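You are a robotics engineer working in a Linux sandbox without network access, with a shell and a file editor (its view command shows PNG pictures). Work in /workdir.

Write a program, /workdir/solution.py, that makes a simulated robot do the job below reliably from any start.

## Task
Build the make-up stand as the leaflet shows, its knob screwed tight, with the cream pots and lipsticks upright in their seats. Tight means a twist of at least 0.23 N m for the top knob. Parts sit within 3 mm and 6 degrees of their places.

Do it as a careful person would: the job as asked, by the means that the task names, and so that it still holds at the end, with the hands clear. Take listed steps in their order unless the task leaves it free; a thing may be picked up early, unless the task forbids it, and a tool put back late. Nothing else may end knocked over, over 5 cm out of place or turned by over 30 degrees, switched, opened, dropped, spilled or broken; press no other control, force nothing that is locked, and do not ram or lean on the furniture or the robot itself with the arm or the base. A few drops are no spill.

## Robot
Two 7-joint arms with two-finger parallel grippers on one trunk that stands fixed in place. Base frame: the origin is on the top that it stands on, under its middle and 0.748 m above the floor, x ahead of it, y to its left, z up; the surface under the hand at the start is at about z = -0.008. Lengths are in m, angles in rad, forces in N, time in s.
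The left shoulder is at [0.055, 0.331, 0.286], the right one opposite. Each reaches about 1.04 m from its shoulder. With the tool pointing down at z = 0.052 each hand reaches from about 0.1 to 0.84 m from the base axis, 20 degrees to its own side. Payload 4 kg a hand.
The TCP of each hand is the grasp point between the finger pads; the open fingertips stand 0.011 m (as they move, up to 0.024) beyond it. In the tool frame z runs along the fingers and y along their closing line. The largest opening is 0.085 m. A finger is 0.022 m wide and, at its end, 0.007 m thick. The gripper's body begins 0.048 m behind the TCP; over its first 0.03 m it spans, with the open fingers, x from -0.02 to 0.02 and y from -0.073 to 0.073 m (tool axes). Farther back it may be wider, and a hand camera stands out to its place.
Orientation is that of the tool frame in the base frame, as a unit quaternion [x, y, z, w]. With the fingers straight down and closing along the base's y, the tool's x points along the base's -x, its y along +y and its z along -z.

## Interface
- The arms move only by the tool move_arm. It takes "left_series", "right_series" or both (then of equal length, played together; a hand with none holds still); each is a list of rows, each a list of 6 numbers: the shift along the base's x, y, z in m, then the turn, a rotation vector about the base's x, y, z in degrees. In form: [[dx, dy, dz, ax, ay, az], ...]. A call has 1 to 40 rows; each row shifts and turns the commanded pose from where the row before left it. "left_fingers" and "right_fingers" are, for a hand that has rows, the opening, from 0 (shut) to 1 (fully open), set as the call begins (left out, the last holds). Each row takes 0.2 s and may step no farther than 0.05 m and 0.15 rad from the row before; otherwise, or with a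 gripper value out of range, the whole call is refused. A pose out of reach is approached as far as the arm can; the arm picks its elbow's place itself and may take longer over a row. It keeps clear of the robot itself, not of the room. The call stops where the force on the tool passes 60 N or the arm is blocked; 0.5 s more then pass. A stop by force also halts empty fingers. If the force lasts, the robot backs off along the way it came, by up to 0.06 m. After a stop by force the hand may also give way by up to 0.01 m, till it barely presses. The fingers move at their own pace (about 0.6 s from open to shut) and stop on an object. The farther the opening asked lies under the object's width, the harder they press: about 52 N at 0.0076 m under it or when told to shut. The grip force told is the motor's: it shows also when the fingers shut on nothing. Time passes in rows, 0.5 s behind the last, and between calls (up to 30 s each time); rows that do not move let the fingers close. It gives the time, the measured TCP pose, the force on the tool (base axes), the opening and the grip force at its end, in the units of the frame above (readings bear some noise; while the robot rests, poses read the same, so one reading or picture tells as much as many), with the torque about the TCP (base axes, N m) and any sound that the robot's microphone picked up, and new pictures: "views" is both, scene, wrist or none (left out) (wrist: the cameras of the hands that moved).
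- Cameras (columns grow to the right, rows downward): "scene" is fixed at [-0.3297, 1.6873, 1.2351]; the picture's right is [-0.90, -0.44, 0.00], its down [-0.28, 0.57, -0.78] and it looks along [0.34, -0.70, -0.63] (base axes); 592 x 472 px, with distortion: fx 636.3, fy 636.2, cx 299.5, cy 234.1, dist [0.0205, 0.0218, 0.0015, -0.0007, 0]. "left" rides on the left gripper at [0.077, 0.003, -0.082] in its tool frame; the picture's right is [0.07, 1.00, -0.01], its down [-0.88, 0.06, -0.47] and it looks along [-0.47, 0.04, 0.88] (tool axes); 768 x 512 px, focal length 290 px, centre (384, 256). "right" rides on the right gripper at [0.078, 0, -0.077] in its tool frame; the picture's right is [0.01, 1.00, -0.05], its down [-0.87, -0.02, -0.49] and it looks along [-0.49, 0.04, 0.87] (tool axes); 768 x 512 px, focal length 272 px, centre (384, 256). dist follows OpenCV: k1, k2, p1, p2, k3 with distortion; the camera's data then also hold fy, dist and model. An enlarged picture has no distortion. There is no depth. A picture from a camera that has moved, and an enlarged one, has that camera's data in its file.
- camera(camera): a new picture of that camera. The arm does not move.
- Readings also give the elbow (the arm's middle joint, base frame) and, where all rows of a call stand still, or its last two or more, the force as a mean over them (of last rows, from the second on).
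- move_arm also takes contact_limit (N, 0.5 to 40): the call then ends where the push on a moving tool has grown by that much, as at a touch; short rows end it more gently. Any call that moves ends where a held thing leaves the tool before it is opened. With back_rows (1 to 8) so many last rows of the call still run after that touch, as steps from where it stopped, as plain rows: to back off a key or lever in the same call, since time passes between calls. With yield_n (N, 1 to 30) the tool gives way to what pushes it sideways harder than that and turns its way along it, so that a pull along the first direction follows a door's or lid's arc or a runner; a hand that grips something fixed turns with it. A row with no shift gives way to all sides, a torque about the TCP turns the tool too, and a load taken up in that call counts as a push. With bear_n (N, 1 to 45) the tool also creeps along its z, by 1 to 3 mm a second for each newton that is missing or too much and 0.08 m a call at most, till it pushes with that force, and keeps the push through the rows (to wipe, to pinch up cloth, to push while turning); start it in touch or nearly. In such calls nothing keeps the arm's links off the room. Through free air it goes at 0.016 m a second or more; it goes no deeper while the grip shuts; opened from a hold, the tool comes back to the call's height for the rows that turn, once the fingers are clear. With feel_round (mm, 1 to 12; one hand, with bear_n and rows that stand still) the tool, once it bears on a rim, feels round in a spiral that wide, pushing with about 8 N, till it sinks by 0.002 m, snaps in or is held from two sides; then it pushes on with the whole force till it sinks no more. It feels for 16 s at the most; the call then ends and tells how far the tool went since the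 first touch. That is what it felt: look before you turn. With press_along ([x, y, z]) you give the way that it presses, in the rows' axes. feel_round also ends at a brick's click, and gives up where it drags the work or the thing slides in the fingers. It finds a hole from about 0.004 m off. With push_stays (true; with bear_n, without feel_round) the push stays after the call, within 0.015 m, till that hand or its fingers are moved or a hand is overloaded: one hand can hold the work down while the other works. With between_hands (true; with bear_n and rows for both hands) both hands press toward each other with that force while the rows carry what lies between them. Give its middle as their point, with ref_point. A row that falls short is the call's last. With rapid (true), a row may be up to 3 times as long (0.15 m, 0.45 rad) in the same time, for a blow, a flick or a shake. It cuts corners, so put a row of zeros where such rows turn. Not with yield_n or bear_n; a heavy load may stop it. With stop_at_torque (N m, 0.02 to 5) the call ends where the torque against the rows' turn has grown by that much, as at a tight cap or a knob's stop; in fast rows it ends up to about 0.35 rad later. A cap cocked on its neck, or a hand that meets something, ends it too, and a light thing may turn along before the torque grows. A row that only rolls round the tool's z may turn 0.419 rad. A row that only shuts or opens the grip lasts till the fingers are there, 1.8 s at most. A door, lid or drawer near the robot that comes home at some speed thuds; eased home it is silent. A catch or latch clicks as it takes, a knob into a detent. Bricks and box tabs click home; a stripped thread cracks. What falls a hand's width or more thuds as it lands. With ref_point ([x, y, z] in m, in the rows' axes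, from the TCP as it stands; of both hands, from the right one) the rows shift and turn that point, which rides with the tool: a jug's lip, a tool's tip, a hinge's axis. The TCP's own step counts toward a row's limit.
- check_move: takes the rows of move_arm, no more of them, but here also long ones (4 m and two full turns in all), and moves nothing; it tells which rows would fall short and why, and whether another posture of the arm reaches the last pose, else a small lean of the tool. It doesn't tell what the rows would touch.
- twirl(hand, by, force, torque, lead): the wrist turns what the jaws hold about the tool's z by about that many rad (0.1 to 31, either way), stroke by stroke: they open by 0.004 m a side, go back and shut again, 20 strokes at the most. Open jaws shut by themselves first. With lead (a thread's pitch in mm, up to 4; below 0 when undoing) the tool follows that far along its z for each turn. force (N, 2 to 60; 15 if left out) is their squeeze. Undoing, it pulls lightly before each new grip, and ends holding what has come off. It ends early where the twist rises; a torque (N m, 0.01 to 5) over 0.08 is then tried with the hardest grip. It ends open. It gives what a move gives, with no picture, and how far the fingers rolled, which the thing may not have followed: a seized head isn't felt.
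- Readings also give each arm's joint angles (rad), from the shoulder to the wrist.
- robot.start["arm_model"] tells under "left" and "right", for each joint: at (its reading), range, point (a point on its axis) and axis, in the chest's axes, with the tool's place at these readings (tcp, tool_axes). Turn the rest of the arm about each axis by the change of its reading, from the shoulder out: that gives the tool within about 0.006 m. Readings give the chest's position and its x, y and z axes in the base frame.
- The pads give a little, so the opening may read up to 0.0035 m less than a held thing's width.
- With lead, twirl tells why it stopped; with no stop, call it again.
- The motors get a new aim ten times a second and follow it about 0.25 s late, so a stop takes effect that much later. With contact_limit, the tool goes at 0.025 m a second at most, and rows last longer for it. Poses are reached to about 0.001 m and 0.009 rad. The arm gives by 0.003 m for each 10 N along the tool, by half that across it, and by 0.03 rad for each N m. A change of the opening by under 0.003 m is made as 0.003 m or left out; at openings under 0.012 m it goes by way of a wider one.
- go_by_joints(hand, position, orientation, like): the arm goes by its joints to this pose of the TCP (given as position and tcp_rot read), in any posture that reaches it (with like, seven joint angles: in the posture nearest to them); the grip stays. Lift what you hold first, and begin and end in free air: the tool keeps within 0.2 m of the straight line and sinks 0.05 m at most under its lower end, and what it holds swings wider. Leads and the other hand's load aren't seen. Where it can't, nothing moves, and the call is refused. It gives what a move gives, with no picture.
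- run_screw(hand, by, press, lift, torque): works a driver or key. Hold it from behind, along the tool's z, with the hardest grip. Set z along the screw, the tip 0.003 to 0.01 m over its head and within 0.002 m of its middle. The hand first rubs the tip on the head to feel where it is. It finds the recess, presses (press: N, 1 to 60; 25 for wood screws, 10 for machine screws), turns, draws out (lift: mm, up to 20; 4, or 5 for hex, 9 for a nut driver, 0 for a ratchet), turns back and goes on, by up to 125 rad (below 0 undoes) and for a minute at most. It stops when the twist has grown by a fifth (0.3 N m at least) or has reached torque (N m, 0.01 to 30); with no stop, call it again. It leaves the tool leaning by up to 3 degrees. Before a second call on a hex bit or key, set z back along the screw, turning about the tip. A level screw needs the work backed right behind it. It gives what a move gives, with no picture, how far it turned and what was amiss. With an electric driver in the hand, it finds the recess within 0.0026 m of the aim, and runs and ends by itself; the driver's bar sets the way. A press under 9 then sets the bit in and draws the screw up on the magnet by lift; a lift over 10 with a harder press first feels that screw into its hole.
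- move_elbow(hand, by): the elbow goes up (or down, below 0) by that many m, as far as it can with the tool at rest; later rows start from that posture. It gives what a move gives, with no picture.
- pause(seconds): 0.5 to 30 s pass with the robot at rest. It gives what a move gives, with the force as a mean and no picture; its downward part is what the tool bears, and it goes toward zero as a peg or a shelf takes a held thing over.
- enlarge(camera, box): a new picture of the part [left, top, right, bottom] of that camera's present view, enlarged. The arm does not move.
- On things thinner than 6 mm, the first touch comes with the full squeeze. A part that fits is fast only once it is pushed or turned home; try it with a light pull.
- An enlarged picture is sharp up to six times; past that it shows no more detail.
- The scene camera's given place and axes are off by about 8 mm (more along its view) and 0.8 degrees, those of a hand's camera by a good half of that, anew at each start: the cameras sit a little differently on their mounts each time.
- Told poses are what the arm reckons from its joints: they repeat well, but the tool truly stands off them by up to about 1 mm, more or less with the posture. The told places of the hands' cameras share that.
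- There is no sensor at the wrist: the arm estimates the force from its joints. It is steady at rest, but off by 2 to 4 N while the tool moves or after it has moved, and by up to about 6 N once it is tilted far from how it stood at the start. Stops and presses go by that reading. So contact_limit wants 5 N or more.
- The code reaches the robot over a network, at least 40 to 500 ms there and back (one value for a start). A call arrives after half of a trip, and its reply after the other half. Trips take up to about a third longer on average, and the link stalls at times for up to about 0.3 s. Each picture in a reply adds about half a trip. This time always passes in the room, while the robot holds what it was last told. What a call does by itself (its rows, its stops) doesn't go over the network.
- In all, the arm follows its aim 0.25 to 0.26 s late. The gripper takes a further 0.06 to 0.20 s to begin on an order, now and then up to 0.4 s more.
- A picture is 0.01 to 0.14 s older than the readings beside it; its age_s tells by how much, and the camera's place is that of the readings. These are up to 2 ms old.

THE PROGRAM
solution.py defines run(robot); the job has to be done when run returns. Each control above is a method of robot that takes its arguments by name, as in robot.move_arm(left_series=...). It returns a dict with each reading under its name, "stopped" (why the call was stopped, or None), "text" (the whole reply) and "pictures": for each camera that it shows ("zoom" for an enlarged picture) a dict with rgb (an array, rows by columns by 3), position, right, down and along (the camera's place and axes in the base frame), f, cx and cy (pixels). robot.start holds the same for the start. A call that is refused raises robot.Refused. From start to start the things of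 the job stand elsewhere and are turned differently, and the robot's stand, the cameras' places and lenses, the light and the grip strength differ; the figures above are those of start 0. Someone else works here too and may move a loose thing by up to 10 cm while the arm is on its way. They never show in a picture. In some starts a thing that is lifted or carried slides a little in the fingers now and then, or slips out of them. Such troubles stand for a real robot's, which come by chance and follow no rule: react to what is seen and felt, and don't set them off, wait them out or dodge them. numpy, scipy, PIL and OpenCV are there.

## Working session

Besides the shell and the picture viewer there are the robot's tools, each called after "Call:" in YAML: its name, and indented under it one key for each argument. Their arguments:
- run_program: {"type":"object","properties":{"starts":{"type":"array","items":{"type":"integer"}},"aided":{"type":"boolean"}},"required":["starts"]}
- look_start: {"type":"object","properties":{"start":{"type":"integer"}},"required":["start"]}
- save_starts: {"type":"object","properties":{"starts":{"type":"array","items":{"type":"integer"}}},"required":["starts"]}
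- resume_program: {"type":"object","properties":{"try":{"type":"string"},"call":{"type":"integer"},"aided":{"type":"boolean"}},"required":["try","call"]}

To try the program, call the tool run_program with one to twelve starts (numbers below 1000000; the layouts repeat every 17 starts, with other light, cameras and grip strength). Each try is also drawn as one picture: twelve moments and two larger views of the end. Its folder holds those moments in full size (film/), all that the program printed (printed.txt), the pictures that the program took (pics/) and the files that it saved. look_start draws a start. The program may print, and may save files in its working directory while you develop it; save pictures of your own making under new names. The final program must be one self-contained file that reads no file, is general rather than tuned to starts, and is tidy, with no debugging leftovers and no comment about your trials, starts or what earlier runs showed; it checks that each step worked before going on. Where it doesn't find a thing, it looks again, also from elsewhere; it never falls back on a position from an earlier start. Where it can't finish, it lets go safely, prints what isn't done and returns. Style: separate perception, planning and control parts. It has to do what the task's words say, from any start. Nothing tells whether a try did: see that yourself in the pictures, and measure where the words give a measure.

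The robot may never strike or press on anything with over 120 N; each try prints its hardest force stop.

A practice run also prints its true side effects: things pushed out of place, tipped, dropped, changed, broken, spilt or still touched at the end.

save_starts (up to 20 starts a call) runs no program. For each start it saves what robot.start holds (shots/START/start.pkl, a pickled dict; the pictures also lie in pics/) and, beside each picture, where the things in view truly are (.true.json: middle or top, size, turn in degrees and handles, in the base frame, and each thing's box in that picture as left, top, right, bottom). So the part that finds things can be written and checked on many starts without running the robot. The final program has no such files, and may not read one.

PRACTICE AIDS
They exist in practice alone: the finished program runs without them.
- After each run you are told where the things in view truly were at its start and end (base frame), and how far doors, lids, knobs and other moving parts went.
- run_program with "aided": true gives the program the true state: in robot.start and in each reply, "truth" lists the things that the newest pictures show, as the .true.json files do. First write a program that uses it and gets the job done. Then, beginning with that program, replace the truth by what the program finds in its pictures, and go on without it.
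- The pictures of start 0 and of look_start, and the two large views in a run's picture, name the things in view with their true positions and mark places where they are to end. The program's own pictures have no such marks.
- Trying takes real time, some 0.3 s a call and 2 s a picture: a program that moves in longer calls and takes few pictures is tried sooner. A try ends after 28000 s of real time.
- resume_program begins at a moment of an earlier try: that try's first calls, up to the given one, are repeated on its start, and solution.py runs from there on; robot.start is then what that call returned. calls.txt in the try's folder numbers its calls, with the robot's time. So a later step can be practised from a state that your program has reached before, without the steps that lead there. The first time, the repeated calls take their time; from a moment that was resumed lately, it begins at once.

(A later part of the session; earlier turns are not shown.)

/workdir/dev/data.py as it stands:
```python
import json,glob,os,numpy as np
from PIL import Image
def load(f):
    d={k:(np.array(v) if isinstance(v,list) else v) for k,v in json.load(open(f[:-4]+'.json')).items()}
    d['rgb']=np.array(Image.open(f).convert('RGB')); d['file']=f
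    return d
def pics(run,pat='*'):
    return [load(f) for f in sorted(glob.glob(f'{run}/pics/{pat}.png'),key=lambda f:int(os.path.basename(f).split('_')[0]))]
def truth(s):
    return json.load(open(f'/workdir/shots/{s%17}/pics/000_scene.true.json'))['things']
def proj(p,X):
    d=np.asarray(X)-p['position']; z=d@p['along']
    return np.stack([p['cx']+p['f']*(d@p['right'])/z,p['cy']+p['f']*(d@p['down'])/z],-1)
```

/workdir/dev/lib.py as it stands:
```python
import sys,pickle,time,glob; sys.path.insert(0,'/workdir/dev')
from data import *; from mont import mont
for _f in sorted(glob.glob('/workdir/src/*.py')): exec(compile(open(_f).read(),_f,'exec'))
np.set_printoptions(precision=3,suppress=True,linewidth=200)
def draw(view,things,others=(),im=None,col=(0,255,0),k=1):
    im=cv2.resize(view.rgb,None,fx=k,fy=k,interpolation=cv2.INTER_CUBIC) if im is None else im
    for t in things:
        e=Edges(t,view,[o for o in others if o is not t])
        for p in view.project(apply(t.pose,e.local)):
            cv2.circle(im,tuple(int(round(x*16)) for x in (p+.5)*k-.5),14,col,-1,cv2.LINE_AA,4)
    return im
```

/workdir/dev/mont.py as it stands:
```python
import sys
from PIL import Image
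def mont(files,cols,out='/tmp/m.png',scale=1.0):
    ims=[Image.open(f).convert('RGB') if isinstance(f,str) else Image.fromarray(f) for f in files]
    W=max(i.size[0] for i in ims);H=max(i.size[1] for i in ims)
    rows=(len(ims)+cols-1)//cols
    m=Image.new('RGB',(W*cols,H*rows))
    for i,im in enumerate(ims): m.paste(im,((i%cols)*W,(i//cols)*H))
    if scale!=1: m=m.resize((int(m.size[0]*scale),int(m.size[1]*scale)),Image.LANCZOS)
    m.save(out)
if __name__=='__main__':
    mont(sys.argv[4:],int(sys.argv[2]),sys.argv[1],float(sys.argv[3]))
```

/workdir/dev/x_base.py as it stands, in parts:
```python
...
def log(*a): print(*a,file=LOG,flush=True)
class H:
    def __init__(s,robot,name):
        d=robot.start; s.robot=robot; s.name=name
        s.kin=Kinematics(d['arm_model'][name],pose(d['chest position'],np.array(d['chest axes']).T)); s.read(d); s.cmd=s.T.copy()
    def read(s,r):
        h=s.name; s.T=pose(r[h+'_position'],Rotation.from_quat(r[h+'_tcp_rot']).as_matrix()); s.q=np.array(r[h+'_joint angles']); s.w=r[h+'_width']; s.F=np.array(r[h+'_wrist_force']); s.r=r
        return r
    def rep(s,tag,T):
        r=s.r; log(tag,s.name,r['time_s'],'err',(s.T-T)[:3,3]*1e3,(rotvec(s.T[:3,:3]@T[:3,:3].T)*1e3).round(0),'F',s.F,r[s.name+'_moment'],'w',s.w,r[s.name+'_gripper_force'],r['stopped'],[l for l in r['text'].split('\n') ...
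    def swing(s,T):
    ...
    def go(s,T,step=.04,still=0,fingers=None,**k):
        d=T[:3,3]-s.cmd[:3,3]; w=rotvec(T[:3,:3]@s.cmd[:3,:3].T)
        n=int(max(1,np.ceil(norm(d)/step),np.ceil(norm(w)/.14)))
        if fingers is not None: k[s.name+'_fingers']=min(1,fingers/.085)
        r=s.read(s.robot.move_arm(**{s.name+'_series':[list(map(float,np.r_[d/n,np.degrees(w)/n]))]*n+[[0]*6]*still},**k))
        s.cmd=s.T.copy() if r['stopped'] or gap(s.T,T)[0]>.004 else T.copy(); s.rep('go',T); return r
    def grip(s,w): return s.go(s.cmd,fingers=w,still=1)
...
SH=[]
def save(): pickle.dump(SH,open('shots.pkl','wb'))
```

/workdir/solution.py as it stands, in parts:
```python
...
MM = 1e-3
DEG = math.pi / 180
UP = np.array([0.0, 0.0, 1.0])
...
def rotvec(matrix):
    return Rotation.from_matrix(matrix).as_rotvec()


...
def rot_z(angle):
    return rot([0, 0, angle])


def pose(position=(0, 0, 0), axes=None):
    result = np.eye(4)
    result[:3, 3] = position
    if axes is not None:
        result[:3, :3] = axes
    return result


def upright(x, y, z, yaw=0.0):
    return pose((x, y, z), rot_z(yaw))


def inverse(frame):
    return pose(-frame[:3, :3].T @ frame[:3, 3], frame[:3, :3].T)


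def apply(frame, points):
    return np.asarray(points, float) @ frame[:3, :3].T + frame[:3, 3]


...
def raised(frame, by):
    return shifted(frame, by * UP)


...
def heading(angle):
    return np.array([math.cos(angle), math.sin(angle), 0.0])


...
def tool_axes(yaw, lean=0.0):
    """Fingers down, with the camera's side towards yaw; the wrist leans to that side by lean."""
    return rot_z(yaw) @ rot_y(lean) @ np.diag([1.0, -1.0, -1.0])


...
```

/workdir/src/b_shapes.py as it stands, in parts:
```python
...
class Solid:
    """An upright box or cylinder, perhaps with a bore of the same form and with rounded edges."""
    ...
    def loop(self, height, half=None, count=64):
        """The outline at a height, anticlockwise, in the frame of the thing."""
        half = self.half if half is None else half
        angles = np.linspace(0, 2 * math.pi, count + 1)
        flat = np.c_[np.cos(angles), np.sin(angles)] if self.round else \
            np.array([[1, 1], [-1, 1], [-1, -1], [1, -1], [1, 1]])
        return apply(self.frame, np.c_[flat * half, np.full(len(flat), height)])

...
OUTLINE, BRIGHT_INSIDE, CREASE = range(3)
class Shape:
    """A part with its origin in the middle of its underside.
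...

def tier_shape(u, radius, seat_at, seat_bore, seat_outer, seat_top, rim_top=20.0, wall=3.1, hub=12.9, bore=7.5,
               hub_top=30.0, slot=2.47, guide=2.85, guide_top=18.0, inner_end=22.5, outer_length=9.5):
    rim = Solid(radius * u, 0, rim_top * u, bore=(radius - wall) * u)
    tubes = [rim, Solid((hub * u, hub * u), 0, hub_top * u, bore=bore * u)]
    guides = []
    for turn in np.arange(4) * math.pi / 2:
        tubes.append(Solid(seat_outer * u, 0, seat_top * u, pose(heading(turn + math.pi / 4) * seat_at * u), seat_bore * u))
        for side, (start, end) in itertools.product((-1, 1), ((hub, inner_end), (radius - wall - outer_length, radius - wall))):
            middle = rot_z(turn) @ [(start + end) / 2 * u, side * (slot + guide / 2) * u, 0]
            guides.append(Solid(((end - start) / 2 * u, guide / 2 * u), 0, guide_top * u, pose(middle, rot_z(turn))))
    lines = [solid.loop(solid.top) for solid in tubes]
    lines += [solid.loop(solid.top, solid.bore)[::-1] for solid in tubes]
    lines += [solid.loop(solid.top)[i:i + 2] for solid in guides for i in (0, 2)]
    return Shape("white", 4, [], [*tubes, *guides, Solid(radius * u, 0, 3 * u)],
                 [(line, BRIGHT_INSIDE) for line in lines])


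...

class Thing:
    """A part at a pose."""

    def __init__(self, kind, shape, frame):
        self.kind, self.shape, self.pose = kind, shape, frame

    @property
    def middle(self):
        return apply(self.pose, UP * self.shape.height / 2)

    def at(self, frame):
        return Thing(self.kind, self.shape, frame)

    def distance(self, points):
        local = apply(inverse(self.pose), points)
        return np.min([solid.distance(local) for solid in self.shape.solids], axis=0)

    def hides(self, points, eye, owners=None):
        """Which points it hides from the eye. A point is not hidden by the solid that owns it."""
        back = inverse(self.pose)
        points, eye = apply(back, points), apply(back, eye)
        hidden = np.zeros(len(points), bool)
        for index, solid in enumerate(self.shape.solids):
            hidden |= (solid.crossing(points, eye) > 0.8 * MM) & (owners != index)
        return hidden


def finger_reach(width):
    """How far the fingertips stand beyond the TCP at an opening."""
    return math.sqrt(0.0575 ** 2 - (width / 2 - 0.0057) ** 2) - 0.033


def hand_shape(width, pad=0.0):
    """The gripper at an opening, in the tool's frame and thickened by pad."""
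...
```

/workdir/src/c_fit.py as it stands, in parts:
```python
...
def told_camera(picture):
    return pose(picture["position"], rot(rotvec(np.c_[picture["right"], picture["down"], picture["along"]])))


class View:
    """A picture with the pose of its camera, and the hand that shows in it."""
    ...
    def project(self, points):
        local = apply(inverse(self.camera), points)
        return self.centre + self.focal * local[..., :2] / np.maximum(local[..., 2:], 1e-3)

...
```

View /workdir/start0/pics/000_scene.png

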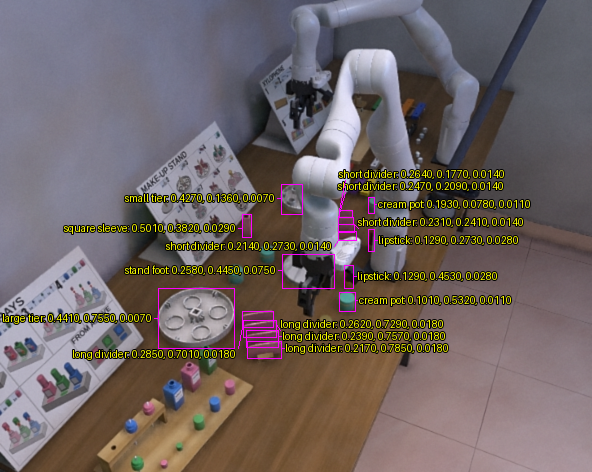

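```bash
cd /workdir && python dev/mont.py /tmp/m.png 3 1.0 shots/{12,1,2,6,8,16}/pics/000_scene.png && cat shots/12/pics/000_scene.true.json | python -c "
import json,sys
d=json.load(sys.stdin)
print({k:v for k,v in d.items() if k!='things'})
for t in d['things']: print(t)"
```

```text
{'time_s': 0.0}
{'name': 'stand foot', 'centre': [0.24, -0.009, 0.087], 'size': [0.157, 0.157, 0.175], 'yaw': 99.0, 'tilt': 0, 'foot_top_z': [0.0, 0.175], 'box': [371, 141, 458, 249]}
{'name': 'large tier', 'centre': [0.525, 0.292, 0.016], 'size': [0.21, 0.21, 0.031], 'yaw': -88.0, 'tilt': 0, 'foot_top_z': [0.0, 0.031], 'box': [142, 254, 277, 365]}
{'name': 'small tier', 'centre': [0.454, -0.286, 0.016], 'size': [0.157, 0.157, 0.031], 'yaw': -120.0, 'tilt': 0, 'foot_top_z': [0.0, 0.031], 'box': [300, 104, 369, 148]}
{'name': 'square sleeve', 'centre': [0.371, -0.075, 0.039], 'size': [0.023, 0.023, 0.079], 'yaw': 123.0, 'tilt': 0, 'foot_top_z': [0.0, 0.078], 'box': [344, 153, 361, 193]}
{'name': 'long divider', 'centre': [0.282, 0.324, 0.027], 'size': [0.087, 0.004, 0.044], 'yaw': 18.0, 'tilt': 0, 'foot_top_z': [0.005, 0.049], 'box': [328, 335, 390, 359]}
{'name': 'long divider', 'centre': [0.294, 0.288, 0.027], 'size': [0.087, 0.004, 0.044], 'yaw': 18.0, 'tilt': 0, 'foot_top_z': [0.005, 0.049], 'box': [325, 315, 385, 338]}
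{'name': 'long divider', 'centre': [0.306, 0.252, 0.027], 'size': [0.087, 0.004, 0.044], 'yaw': 18.0, 'tilt': 0, 'foot_top_z': [0.005, 0.049], 'box': [324, 296, 381, 319]}
{'name': 'long divider', 'centre': [0.325, 0.22, 0.027], 'size': [0.087, 0.004, 0.044], 'yaw': 19.0, 'tilt': 0, 'foot_top_z': [0.005, 0.049], 'box': [316, 278, 372, 301]}
{'name': 'short divider', 'centre': [0.264, -0.199, 0.023], 'size': [0.061, 0.004, 0.036], 'yaw': 26.0, 'tilt': 0, 'foot_top_z': [0.005, 0.041], 'box': [399, 145, 429, 162]}
{'name': 'short divider', 'centre': [0.28, -0.233, 0.023], 'size': [0.061, 0.004, 0.036], 'yaw': 26.0, 'tilt': 0, 'foot_top_z': [0.005, 0.041], 'box': [393, 135, 423, 152]}
{'name': 'short divider', 'centre': [0.297, -0.267, 0.023], 'size': [0.061, 0.004, 0.036], 'yaw': 26.0, 'tilt': 0, 'foot_top_z': [0.005, 0.041], 'box': [388, 126, 417, 143]}
{'name': 'short divider', 'centre': [0.323, -0.295, 0.023], 'size': [0.061, 0.004, 0.036], 'yaw': 25.0, 'tilt': 6, 'foot_top_z': [0.005, 0.041], 'box': [379, 118, 407, 134]}
{'name': 'cream pot', 'centre': [0.497, 0.021, 0.02], 'size': [0.044, 0.044, 0.04], 'yaw': 124.0, 'tilt': 0, 'foot_top_z': [0.0, 0.04], 'box': [265, 186, 288, 215]}
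{'name': 'lipstick', 'centre': [0.129, -0.185, 0.038], 'size': [0.021, 0.021, 0.075], 'yaw': 34.0, 'tilt': 0, 'foot_top_z': [0.0, 0.075], 'box': [473, 141, 491, 178]}
{'name': 'cream pot', 'centre': [0.214, 0.417, 0.02], 'size': [0.044, 0.044, 0.04], 'yaw': -114.0, 'tilt': 0, 'foot_top_z': [0.0, 0.04], 'box': [378, 396, 416, 443]}
{'name': 'lipstick', 'centre': [0.169, -0.302, 0.038], 'size': [0.021, 0.021, 0.075], 'yaw': -135.0, 'tilt': 0, 'foot_top_z': [0.0, 0.075], 'box': [457, 110, 473, 144]}
```

View /tmp/m.png

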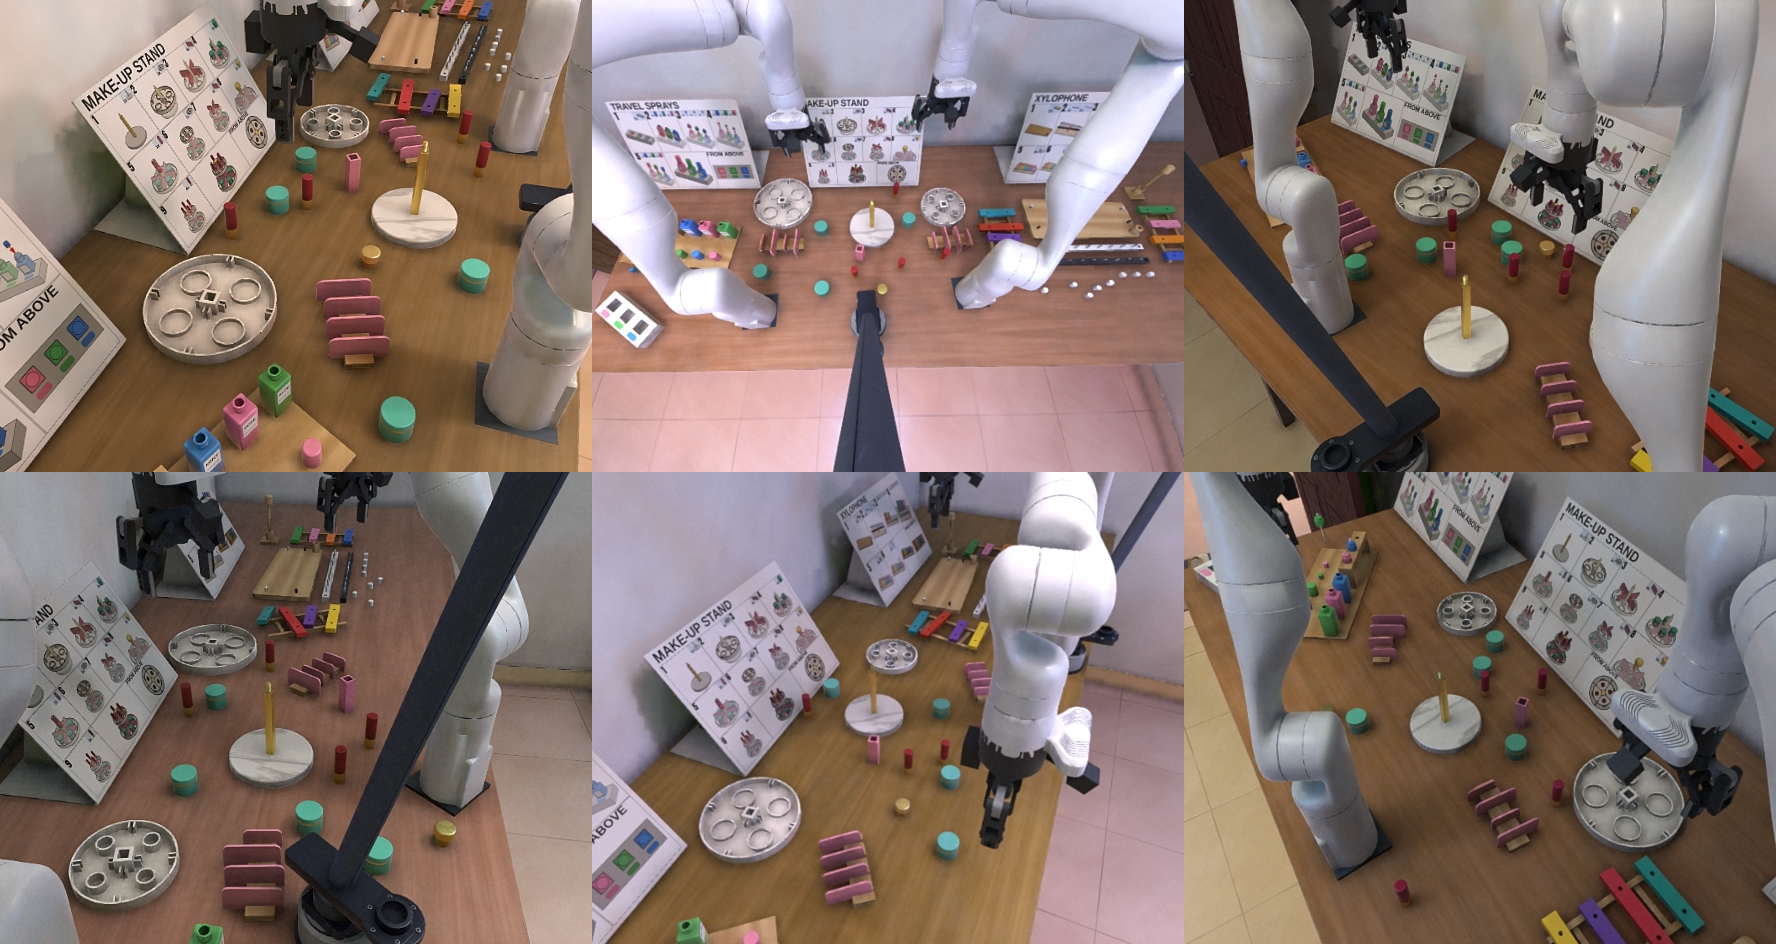

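```bash
cd /workdir && python - <<'E'
s=open('src/b_shapes.py').read()
a=s.index('def tier_shape'); b=s.index('class Thing:')
new='''def tier_shape(u, radius, rim_top, seat_at, seat_bore, seat_top):
    wall, hub, bore, hub_top, slot, guide = 3.1, 12.9, 7.5, 30.0, 2.47, 2.85
    rim = Solid(radius * u, 0, rim_top * u, bore=(radius - wall) * u)
    tubes = [rim, Solid((hub * u, hub * u), 0, hub_top * u, bore=bore * u)]
    guides = []
    for turn in np.arange(4) * math.pi / 2:
        seat = pose(heading(turn + math.pi / 4) * seat_at * u)
        tubes.append(Solid((seat_bore + 2.9) * u, 0, seat_top * u, seat, seat_bore * u))
        for side, (start, end) in itertools.product((-1, 1), ((hub, hub + 9.6), (radius - wall - 9.5, radius - wall))):
            middle = rot_z(turn) @ [(start + end) / 2 * u, side * (slot + guide / 2) * u, 0]
            guides.append(Solid(((end - start) / 2 * u, guide / 2 * u), 0, (rim_top - 0.55) * u, pose(middle, rot_z(turn))))
    lines = [solid.loop(solid.top) for solid in tubes]
    lines += [solid.loop(solid.top, solid.bore)[::-1] for solid in tubes]
    lines += [solid.loop(solid.top)[i:i + 2] for solid in guides for i in (0, 2)]
    return Shape("white", 4, [], [*tubes, *guides, Solid(radius * u, 0, 3 * u)],
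                 [(line, BRIGHT_INSIDE) for line in lines])


def foot_shape(u):
    return Shape("white", 4, [Solid(74.9 * u, 0, 15.9 * u, fillet=0.3 * u),
                              Solid((6.55 * u, 6.55 * u), 15.9 * u, 150 * u, fillet=0.5 * u),
                              Solid(3.97 * u, 145 * u, 166.7 * u, fillet=0.85 * u)])


def divider_shape(u, half, height):
    thick, corner = 1.92, 9.7
    plate = Solid((half * u, thick * u), 0, height * u)
    bend = np.linspace(0, math.pi / 2, 7)
    side = np.r_[[[half, 0]], np.c_[half - corner * (1 - np.cos(bend)), height - corner * (1 - np.sin(bend))]]
    plate.corners = np.array([[x * i, thick * j, z] for x, z in side for i in (-1, 1) for j in (-1, 1)]) * u
    top = plate.loop(plate.top, plate.half - [corner * u, 0])
    return Shape("pink", 2, [plate], lines=[(top[i:i + 2], CREASE) for i in (0, 2)])


def sleeve_shape(u):
    tube = Solid((10.9 * u, 10.9 * u), 0, 75 * u, bore=7.53 * u)
    return Shape("pink", 4, [tube], lines=[(tube.loop(tube.top, tube.bore)[::-1], BRIGHT_INSIDE)])


def pot_shape(u):
    jar = Solid(21.2 * u, 0, 38.3 * u, fillet=2.6 * u)
    return Shape("teal", 0, [jar], lines=[(jar.loop(z * u), OUTLINE) for z in (25.5, 27.5)])


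def lipstick_shape(u):
    case = Solid(9.95 * u, 0, 72 * u, fillet=1.7 * u)
    return Shape("red", 0, [case], lines=[(case.loop(24.4 * u), OUTLINE)])


def knob_shape(u):
    return Shape("gold", 0, [Solid(15.65 * u, 17.1 * u, 33.1 * u, fillet=3 * u), Solid(10.4 * u, 0, 21 * u)])


def kit_shapes(scale):
    """The parts' shapes. Their sizes above are in mm, and scale is how much larger this kit is."""
    u = scale * MM
    return {"foot": foot_shape(u),
            "large tier": tier_shape(u, radius=100, rim_top=21.6, seat_at=57.95, seat_bore=21.95, seat_top=11.45),
            "small tier": tier_shape(u, radius=75, rim_top=19.6, seat_at=47, seat_bore=10.75, seat_top=19.5),
            "long divider": divider_shape(u, half=41.25, height=41.8),
            "short divider": divider_shape(u, half=28.9, height=34),
            "sleeve": sleeve_shape(u), "pot": pot_shape(u), "lipstick": lipstick_shape(u), "knob": knob_shape(u)}


'''
open('src/b_shapes.py','w').write(s[:a]+new+s[b:])
E
cat > dev/x_manip.py <<'E'
CAL=pickle.load(open('/workdir/dev/cal12.pkl','rb'))
def run(robot):
    L,R=H(robot,'left'),H(robot,'right'); s=1.048; K=kit_shapes(s); u=s*MM
    def park(h,sg): h.go(raised(h.cmd,.38-h.cmd[2,3])); h.swing(pose((.36,sg*.5,.4),tool_axes(sg*90*DEG)))
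    def look(h,tag,pts):
        p=robot.camera(camera=h.name)['pictures'][h.name]; SH.append(dict(p,tag=tag+'_full',hand=h.name,T=h.T,w=h.w))
        v=View(p,told_camera(p)@CAL[h.name]); px=v.project(pts)
        box=[int(x) for x in (*np.maximum(px.min(0)-12,0),*np.minimum(px.max(0)+12,(768,512)))]
        z=robot.enlarge(camera=h.name,box=box)['pictures']['zoom']; SH.append(dict(z,tag=tag,hand=h.name,T=h.T,w=h.w))
        return View(z,told_camera(z)@CAL[h.name],Thing('hand',hand_shape(h.w,.001),h.T))
    def fit(h,tag,t,doubt,others=(),reach=4*MM):
        v=look(h,tag,apply(t.pose,t.shape.corners))
        f=Fit(t,[v],doubt,others,reach=reach)
        log('FIT',tag,'q %.2f n %d'%(f.quality,f.count),'d',(f.pose-t.pose)[:3,3]*1e3,'rot deg',rotvec(f.pose[:3,:3]@t.pose[:3,:3].T)/DEG,'sd',f.doubt*1e3)
        SH[-1]['fit']=(t.kind,f.pose)
        return t.at(f.pose)
    try:
        park(R,-1)
        tier=Thing('large tier',K['large tier'],upright(.525,.292,0,-88*DEG))
        foot=Thing('foot',K['foot'],upright(.24,-.009,0,99*DEG))
        for ang,yawoff in ((-88+180+22.5,90),):
            a=ang*DEG
            G=pose(tier.pose[:3,3]+heading(a)*98.45*u+UP*(3*u+.003+finger_reach(0.003)),tool_axes(a-yawoff*DEG))
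            L.go(raised(L.cmd,.3-L.cmd[2,3]),fingers=.016); L.swing(raised(G,.15)); L.go(raised(G,.03),still=1)
            tier=fit(L,'tier0',tier,[.003,.003,.001,.003,.003,.03])
            L.go(G,contact_limit=10); L.grip(0); L.go(L.cmd,still=2)
            t1=fit(L,'tier1',tier,[.003]*3+[.03]*3); rel=inverse(L.T)@t1.pose
            L.go(raised(G,.03),step=.01,still=1)
            t1=fit(L,'tier2',tier.at(L.T@rel),[.005]*3+[.1]*3,reach=8*MM); rel=inverse(L.T)@t1.pose
            L.go(raised(G,.2),still=5)
            t1=fit(L,'tier3',tier.at(L.T@rel),[.005]*3+[.1]*3); rel=inverse(L.T)@t1.pose
        goal=upright(.24,-.009,15.9*u,-81*DEG)
        over=raised(goal,.17)
        L.go(over@inverse(rel),still=2)
        t1=fit(L,'tier4',tier.at(L.T@rel),[.005]*3+[.1]*3); rel=inverse(L.T)@t1.pose
        L.go(raised(goal,.162)@inverse(rel),still=1)
        L.go(raised(goal,.12)@inverse(rel),contact_limit=8)
        t1=fit(L,'tier5',tier.at(L.T@rel),[.005]*3+[.1]*3,[foot])
        L.go(raised(goal,-.002)@inverse(rel),contact_limit=8)
        t1=fit(L,'tier6',tier.at(L.T@rel),[.005]*3+[.1]*3,[foot])
        L.grip(.016); L.go(raised(L.cmd,.2),still=1)
        t1=fit(L,'tier7',tier.at(goal),[.005]*3+[.1]*3,[foot])
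    finally: save()
E
cat src/*.py dev/x_base.py dev/x_manip.py > solution.py
```

```text
(no output)
```

Call:
run_program:
  starts: [12]
  aided: true

```text
start 12: the program ran to its end; ended at 51 s after 32 calls; force stops 0; side effects: none; picture: runs/008_start12/film.png
truly, at the start (base frame, m): stand foot middle [0.24, -0.009, 0.087], turned 99.0 degrees; large tier middle [0.525, 0.292, 0.016], turned -88.0 degrees; small tier middle [0.454, -0.286, 0.016], turned -120.0 degrees; square sleeve middle [0.371, -0.075, 0.039], turned 123.0 degrees; long divider middle [0.282, 0.324, 0.027], turned 18.0 degrees; long divider middle [0.294, 0.288, 0.027], turned 18.0 degrees; long divider middle [0.306, 0.252, 0.027], turned 18.0 degrees; long divider middle [0.325, 0.22, 0.027], turned 19.0 degrees; short divider middle [0.264, -0.199, 0.023], turned 26.0 degrees; short divider middle [0.28, -0.233, 0.023], turned 26.0 degrees; short divider middle [0.297, -0.267, 0.023], turned 26.0 degrees; short divider middle [0.323, -0.295, 0.023], turned 25.0 degrees; cream pot middle [0.497, 0.021, 0.02], turned 124.0 degrees; lipstick middle [0.129, -0.185, 0.038], turned 34.0 degrees; cream pot middle [0.214, 0.417, 0.02], turned -114.0 degrees; lipstick middle [0.169, -0.302, 0.038], turned -135.0 degrees
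truly, at the end (base frame, m): stand foot middle [0.24, -0.009, 0.087], turned 99.0 degrees; large tier middle [0.24, -0.009, 0.034], turned -81.0 degrees; small tier middle [0.454, -0.286, 0.016], turned -120.0 degrees; square sleeve middle [0.371, -0.075, 0.039], turned 123.0 degrees; long divider middle [0.282, 0.324, 0.027], turned 18.0 degrees; long divider middle [0.294, 0.288, 0.027], turned 18.0 degrees; long divider middle [0.306, 0.252, 0.027], turned 18.0 degrees; long divider middle [0.325, 0.22, 0.027], turned 19.0 degrees; short divider middle [0.264, -0.199, 0.023], turned 26.0 degrees; short divider middle [0.28, -0.233, 0.023], turned 26.0 degrees; short divider middle [0.297, -0.267, 0.023], turned 26.0 degrees; short divider middle [0.323, -0.295, 0.023], turned 25.0 degrees; cream pot middle [0.497, 0.021, 0.02], turned 124.0 degrees; lipstick middle [0.129, -0.185, 0.038], turned 34.0 degrees; cream pot middle [0.214, 0.417, 0.02], turned -114.0 degrees; lipstick middle [0.169, -0.302, 0.038], turned -135.0 degrees
```

```bash
cd /workdir && cut -c1-260 runs/008_start12/log.txt; cat > dev/showfit.py <<'E'
from lib import *
run=sys.argv[1]; tags=sys.argv[2].split(',')
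S=pickle.load(open(run+'/shots.pkl','rb')); CAL=pickle.load(open('dev/cal12.pkl','rb')); K=kit_shapes(1.048)
ims=[]
for s in S:
    if s['tag'] in tags:
        v=View(s,told_camera(s)@CAL[s['hand']],Thing('hand',hand_shape(s['w'],.001),s['T']))
        ims.append(draw(v,[Thing(s['fit'][0],K[s['fit'][0]],s['fit'][1])] if 'fit' in s else []))
mont(ims,3,scale=float(sys.argv[3]) if len(sys.argv)>3 else .8)
E
python dev/showfit.py runs/008_start12 tier0,tier1,tier3,tier4,tier6,tier7
```

```text
go right 1.0 err [-0.2 -0.4  0.1] [ 2. -2.  2.] F [-1.3  1.9  0.2] [-0.16, -0.06, -0.03] w 0.0853 0.0 None []
swing right 12.1 err [ 0.  -0.3 -0.4] [-0.  3.  6.] F [0.4 1.6 0.9] [-0.06, 0.06, -0.02] w 0.0853 0.2 None []
go left 13.6 err [-0.1 -0.1 -0.6] [-0.  2.  2.] F [-0.1 -1.  -0.2] [0.2, 0.03, 0.1] w 0.0164 0.1 None []
swing left 23.0 err [-0.114  0.414 -0.19 ] [-2.  2. -2.] F [ 0.2 -2.  -0.4] [0.32, 0.09, 0.28] w 0.0164 0.1 None []
go left 24.4 err [-0.514  0.014  0.01 ] [-2.  2. -5.] F [-1.1 -1.1  1. ] [0.05, -0.18, 0.12] w 0.0164 0.0 None []
FIT tier0 q 0.93 n 1238 d [ 0.539  0.063 -0.925] rot deg [-0.061 -0.086  0.068] sd [0.014 0.021 0.028 0.366 0.518 0.298]
go left 26.6 err [-0.114  0.414 -0.39 ] [-2.  2. -2.] F [ 1.7 -1.3  0. ] [0.29, 0.22, 0.34] w 0.0164 0.1 None []
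go left 27.9 err [-0.414  0.314 -0.29 ] [-0.  2. -2.] F [-1.  -0.2 -1.1] [0.32, -0.28, 0.36] w 0.0019 76.3 None []
go left 29.1 err [-0.314  0.414 -0.39 ] [-2. -0. -2.] F [-1.8 -1.2 -1.8] [0.43, -0.43, 0.3] w 0.0019 76.0 None []
FIT tier1 q 0.87 n 904 d [-0.914  0.927  0.189] rot deg [ 0.071  0.007 -0.234] sd [0.019 0.027 0.028 0.539 0.649 0.414]
go left 30.9 err [-0.514  0.314  0.51 ] [ 5.  5. -2.] F [-0.1 -2.8 -4.7] [0.86, 0.13, 0.01] w 0.0019 76.4 None []
FIT tier2 q 0.89 n 917 d [-0.052 -0.237 -1.384] rot deg [ 0.353  0.243 -0.002] sd [0.019 0.027 0.028 0.549 0.646 0.412]
go left 33.9 err [-0.214  0.314 -0.29 ] [ 0.  0. -2.] F [ 0.4 -0.3 -4.8] [0.39, 0.3, 0.02] w 0.0019 76.1 None []
FIT tier3 q 0.79 n 909 d [-0.152  0.388  0.338] rot deg [0.154 0.06  0.077] sd [0.019 0.03  0.03  0.527 0.652 0.41 ]
go left 37.6 err [ 0.06   0.728 -0.336] [-4.  4. -2.] F [ 0.2 -1.9 -3.3] [0.55, 0.31, 0.01] w 0.0019 76.2 None []
FIT tier4 q 0.83 n 911 d [ 0.018  0.061 -0.287] rot deg [-0.094 -0.088 -0.055] sd [0.019 0.029 0.03  0.499 0.682 0.385]
go left 39.0 err [-0.084  0.894 -0.449] [-5.  2. -3.] F [-1.9 -2.  -5. ] [0.62, -0.01, 0.06] w 0.0019 76.2 None []
go left 41.2 err [-0.484  0.694 -0.249] [-7. -0. -5.] F [ 1.  -3.6 -4.5] [0.64, 0.28, 0.07] w 0.0019 76.7 None []
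FIT tier5 q 0.82 n 907 d [ 0.265 -0.183  0.103] rot deg [0.084 0.123 0.013] sd [0.019 0.03  0.031 0.504 0.69  0.398]
go left 47.4 err [0.016 0.694 2.851] [-6. -2. -5.] F [-1.6 -2.6 -2.7] [0.57, 0.0, 0.18] w 0.0019 76.6 stopped in row 4 (left hand): the force on the tool changed by as much as was asked; the commanded pose now lies on the row's line, as far along as the tool g
FIT tier6 q 0.78 n 860 d [ 0.163 -0.265  0.214] rot deg [-0.035  0.038  0.007] sd [0.022 0.029 0.031 0.522 0.703 0.433]
go left 49.1 err [ 0.2 -0.1  0.1] [4. 1. 6.] F [-1.9 -1.2 -1. ] [0.26, -0.17, 0.16] w 0.0161 0.1 None []
go left 50.9 err [ 0.  -0.2 -0.2] [2. 1. 8.] F [-1.1 -2.2 -0.1] [0.3, -0.04, 0.1] w 0.0161 0.1 None []
FIT tier7 q 0.95 n 1884 d [-0.126  0.401  1.388] rot deg [-0.03  -0.069 -0.356] sd [0.011 0.014 0.033 0.411 0.392 0.199]
```

View /tmp/m.png

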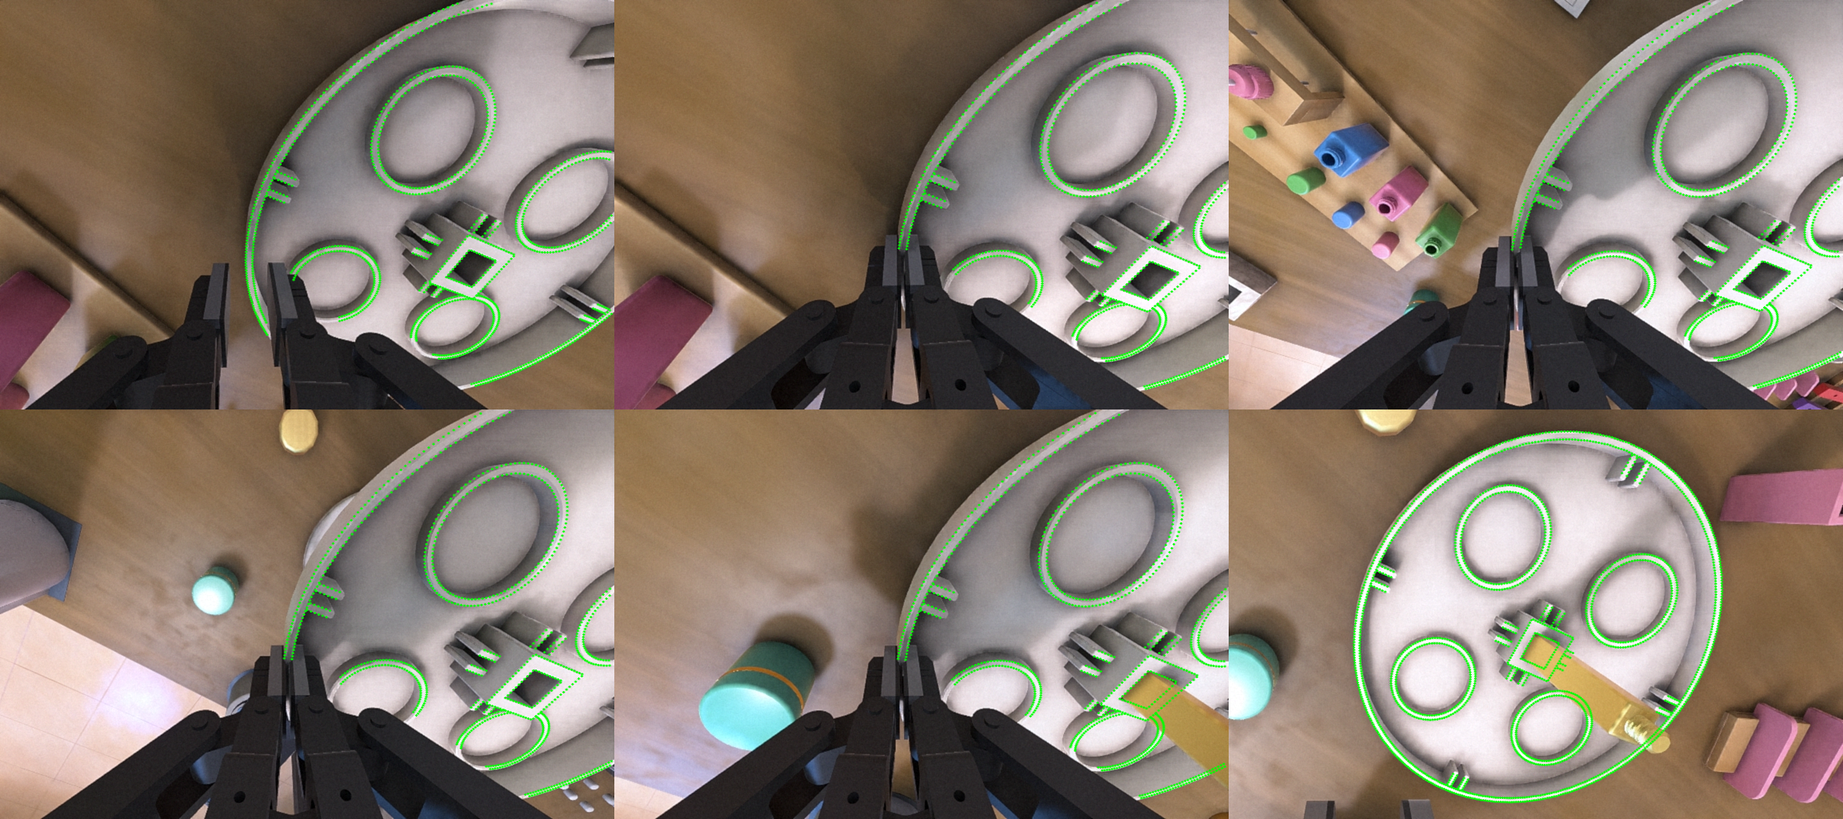

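```bash
cd /workdir && grep -a "stopped in row" runs/008_start12/log.txt | cut -c100-700; tail -3 runs/008_start12/calls.txt | cut -c1-200; cat > dev/x_manip2.py <<'E'
CAL=pickle.load(open('/workdir/dev/cal12.pkl','rb'))
def run(robot):
    st=pickle.load(open('/workdir/shots/12/start.pkl','rb'))
    log(list(robot.start.keys()))
    robot.start.setdefault('arm_model',st['arm_model'])
    L,R=H(robot,'left'),H(robot,'right'); s=1.048; K=kit_shapes(s); u=s*MM
    def park(h,sg): h.go(raised(h.cmd,.38-h.cmd[2,3])); h.swing(pose((.36,sg*.5,.4),tool_axes(sg*90*DEG)))
    def look(h,tag,pts):
        p=robot.camera(camera=h.name)['pictures'][h.name]; SH.append(dict(p,tag=tag+'_full',hand=h.name,T=h.T,w=h.w))
        v=View(p,told_camera(p)@CAL[h.name]); px=v.project(pts)
        box=[int(x) for x in (*np.maximum(px.min(0)-12,0),*np.minimum(px.max(0)+12,(768,512)))]
        z=robot.enlarge(camera=h.name,box=box)['pictures']['zoom']; SH.append(dict(z,tag=tag,hand=h.name,T=h.T,w=h.w))
        return View(z,told_camera(z)@CAL[h.name],Thing('hand',hand_shape(h.w,.001),h.T))
    def fit(h,tag,t,doubt,others=(),reach=4*MM):
        v=look(h,tag,apply(t.pose,t.shape.corners))
        f=Fit(t,[v],doubt,others,reach=reach)
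        log('FIT',tag,'q %.2f n %d'%(f.quality,f.count),'d',(f.pose-t.pose)[:3,3]*1e3,'rot deg',rotvec(f.pose[:3,:3]@t.pose[:3,:3].T)/DEG,'sd',f.doubt*1e3)
        SH[-1]['fit']=(t.kind,f.pose)
        return t.at(f.pose)
    foot=Thing('foot',K['foot'],upright(.24,-.009,0,99*DEG))
    base=upright(.2399,-.0086,.018,-81.3*DEG)
    def move(h,tag,t,gyaw,depth,opening,goal,pyaw,width,high=.27):
        log('=====',tag)
        z=t.pose[2,3]+t.shape.height-depth+finger_reach(width)
        G=pose((*t.pose[:2,3],z),tool_axes(gyaw*DEG))
        h.go(raised(h.cmd,max(high-h.cmd[2,3],0)),fingers=opening); h.swing(raised(G,high-z)); h.go(raised(G,.07),still=1)
        t=fit(h,tag+'0',t,[.003,.003,.0003,.003,.003,.03])
        G[:2,3]=t.pose[:2,3]
        h.go(raised(G,depth+.005)); h.go(G,contact_limit=10); h.grip(max(width-.008,0))
        t1=fit(h,tag+'1',t,[.002]*3+[.03]*3); rel=inverse(h.T)@t1.pose
        h.go(raised(G,high-z),still=1)
        t1=fit(h,tag+'2',t.at(h.T@rel),[.002]*3+[.03]*3)
        rel=inverse(G)@upright(*t.pose[:3,3],gyaw*DEG)
        goal=upright(*goal,pyaw*DEG); P=goal@inverse(rel)
        h.swing(raised(P,high-P[2,3])); 
        up={'sleeve':.135,'small':.06,'knob':.03}.get(tag,.03)
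        h.go(raised(P,up),still=1)
        t1=fit(h,tag+'3',t.at(h.T@rel),[.002]*3+[.03]*3)
        h.go(raised(P,-.004),contact_limit=7,step=.02)
        log('bottom at',(h.T@rel)[2,3]*1e3,'goal',goal[2,3]*1e3)
        if tag=='knob': return
        h.grip(opening); h.go(raised(h.cmd,.08),still=1)
        t1=fit(h,tag+'4',t.at(goal),[.002]*3+[.03]*3,[foot])
    try:
        move(L,'long',Thing('long divider',K['long divider'],upright(.294,.288,.005,18.4*DEG)),18.4,.016,.018,apply(base,heading(math.pi)*54.9*u+UP*3*u),98.7,.004)
        move(L,'pot',Thing('pot',K['pot'],upright(.497,.021,0,0)),60,.022,.06,apply(base,heading(135*DEG)*57.95*u+UP*3*u),53.7,.0444)
        move(L,'sleeve',Thing('sleeve',K['sleeve'],upright(.371,-.075,0,123*DEG)),33,.018,.04,apply(base,UP*30*u),8.7,.0228,high=.3)
        park(L,1)
        move(R,'small',Thing('small tier',K['small tier'],upright(.454,-.286,0,-120*DEG)),-30,.009,.04,apply(base,UP*105*u),8.7,.027,high=.3)
        top=raised(base,105*u)
        move(R,'short',Thing('short divider',K['short divider'],upright(.28,-.233,.005,26*DEG)),26,.013,.018,apply(top,heading(math.pi/2)*42.4*u+UP*3*u),8.7,.004)
        move(R,'knob',Thing('knob',K['knob'],upright(.2975,.129,0,0)),0,.016,.048,apply(top,UP*30*u),0,.0328,high=.3)
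        for i in range(2):
            r=R.read(robot.twirl(hand='right',by=31,force=20,torque=.3,lead=1.25)); R.rep('twirl',R.cmd); log(r['text'][:900]); R.cmd=R.T.copy()
            t1=fit(R,'knob4',Thing('knob',K['knob'],raised(top,30*u)),[.002]*2+[.01]+[.03]*3,reach=.008)
        R.go(raised(R.cmd,.08))
        move(R,'lip',Thing('lipstick',K['lipstick'],upright(.129,-.185,0,0)),90,.025,.036,apply(top,heading(45*DEG)*47*u+UP*3*u),-36,.0208,high=.33)
    finally: save()
E
cat src/*.py dev/x_base.py dev/x_manip2.py > solution.py
```

```text
.6 stopped in row 4 (left hand): the force on the tool changed by as much as was asked; the commanded pose now lies on the row's line, as far along as the tool got ["stopped in row 4 (left hand): the force on the tool changed by as much as was asked; the commanded pose now lies on the row's line, as far along as the tool got"]
30 50.9 s move_arm
31 51.0 s camera
32 51.2 s enlarge
```

Call:
resume_program:
  try: "008_start12"
  call: 30
  aided: true

```text
start 12: the program ran to its end; ended at 357 s after 159 calls; force stops 0; side effects: mu jar0 broken; picture: runs/009_start12/film.png
truly, at the start (base frame, m): stand foot middle [0.24, -0.009, 0.087], turned 99.0 degrees; large tier middle [0.525, 0.292, 0.016], turned -88.0 degrees; small tier middle [0.454, -0.286, 0.016], turned -120.0 degrees; square sleeve middle [0.371, -0.075, 0.039], turned 123.0 degrees; long divider middle [0.282, 0.324, 0.027], turned 18.0 degrees; long divider middle [0.294, 0.288, 0.027], turned 18.0 degrees; long divider middle [0.306, 0.252, 0.027], turned 18.0 degrees; long divider middle [0.325, 0.22, 0.027], turned 19.0 degrees; short divider middle [0.264, -0.199, 0.023], turned 26.0 degrees; short divider middle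 [0.28, -0.233, 0.023], turned 26.0 degrees; short divider middle [0.297, -0.267, 0.023], turned 26.0 degrees; short divider middle [0.323, -0.295, 0.023], turned 25.0 degrees; cream pot middle [0.497, 0.021, 0.02], turned 124.0 degrees; lipstick middle [0.129, -0.185, 0.038], turned 34.0 degrees; cream pot middle [0.214, 0.417, 0.02], turned -114.0 degrees; lipstick middle [0.169, -0.302, 0.038], turned -135.0 degrees
truly, at the end (base frame, m): stand foot middle [0.24, -0.009, 0.087], turned 99.0 degrees; large tier middle [0.24, -0.009, 0.034], turned -81.0 degrees; small tier middle [0.241, -0.009, 0.144], turned -81.0 degrees; square sleeve middle [0.24, -0.009, 0.089], turned 99.0 degrees; long divider middle [0.281, 0.324, 0.027], turned 19.0 degrees; long divider middle [0.232, 0.048, 0.045], turned 99.0 degrees; long divider middle [0.305, 0.253, 0.027], turned 19.0 degrees; long divider middle [0.325, 0.22, 0.027], turned 19.0 degrees; short divider middle [0.264, -0.199, 0.023], turned 26.0 degrees; short divider middle [0.284, -0.002, 0.151], turned 9.0 degrees; short divider middle [0.297, -0.267, 0.023], turned 26.0 degrees; short divider middle [0.323, -0.295, 0.023], turned 26.0 degrees; cream pot middle [0.277, 0.041, 0.043], turned 117.0 degrees; lipstick middle [0.129, -0.185, 0.038], turned 34.0 degrees; cream pot middle [0.214, 0.417, 0.02], turned -114.0 degrees; lipstick middle [0.169, -0.302, 0.038], turned -135.0 degrees
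```

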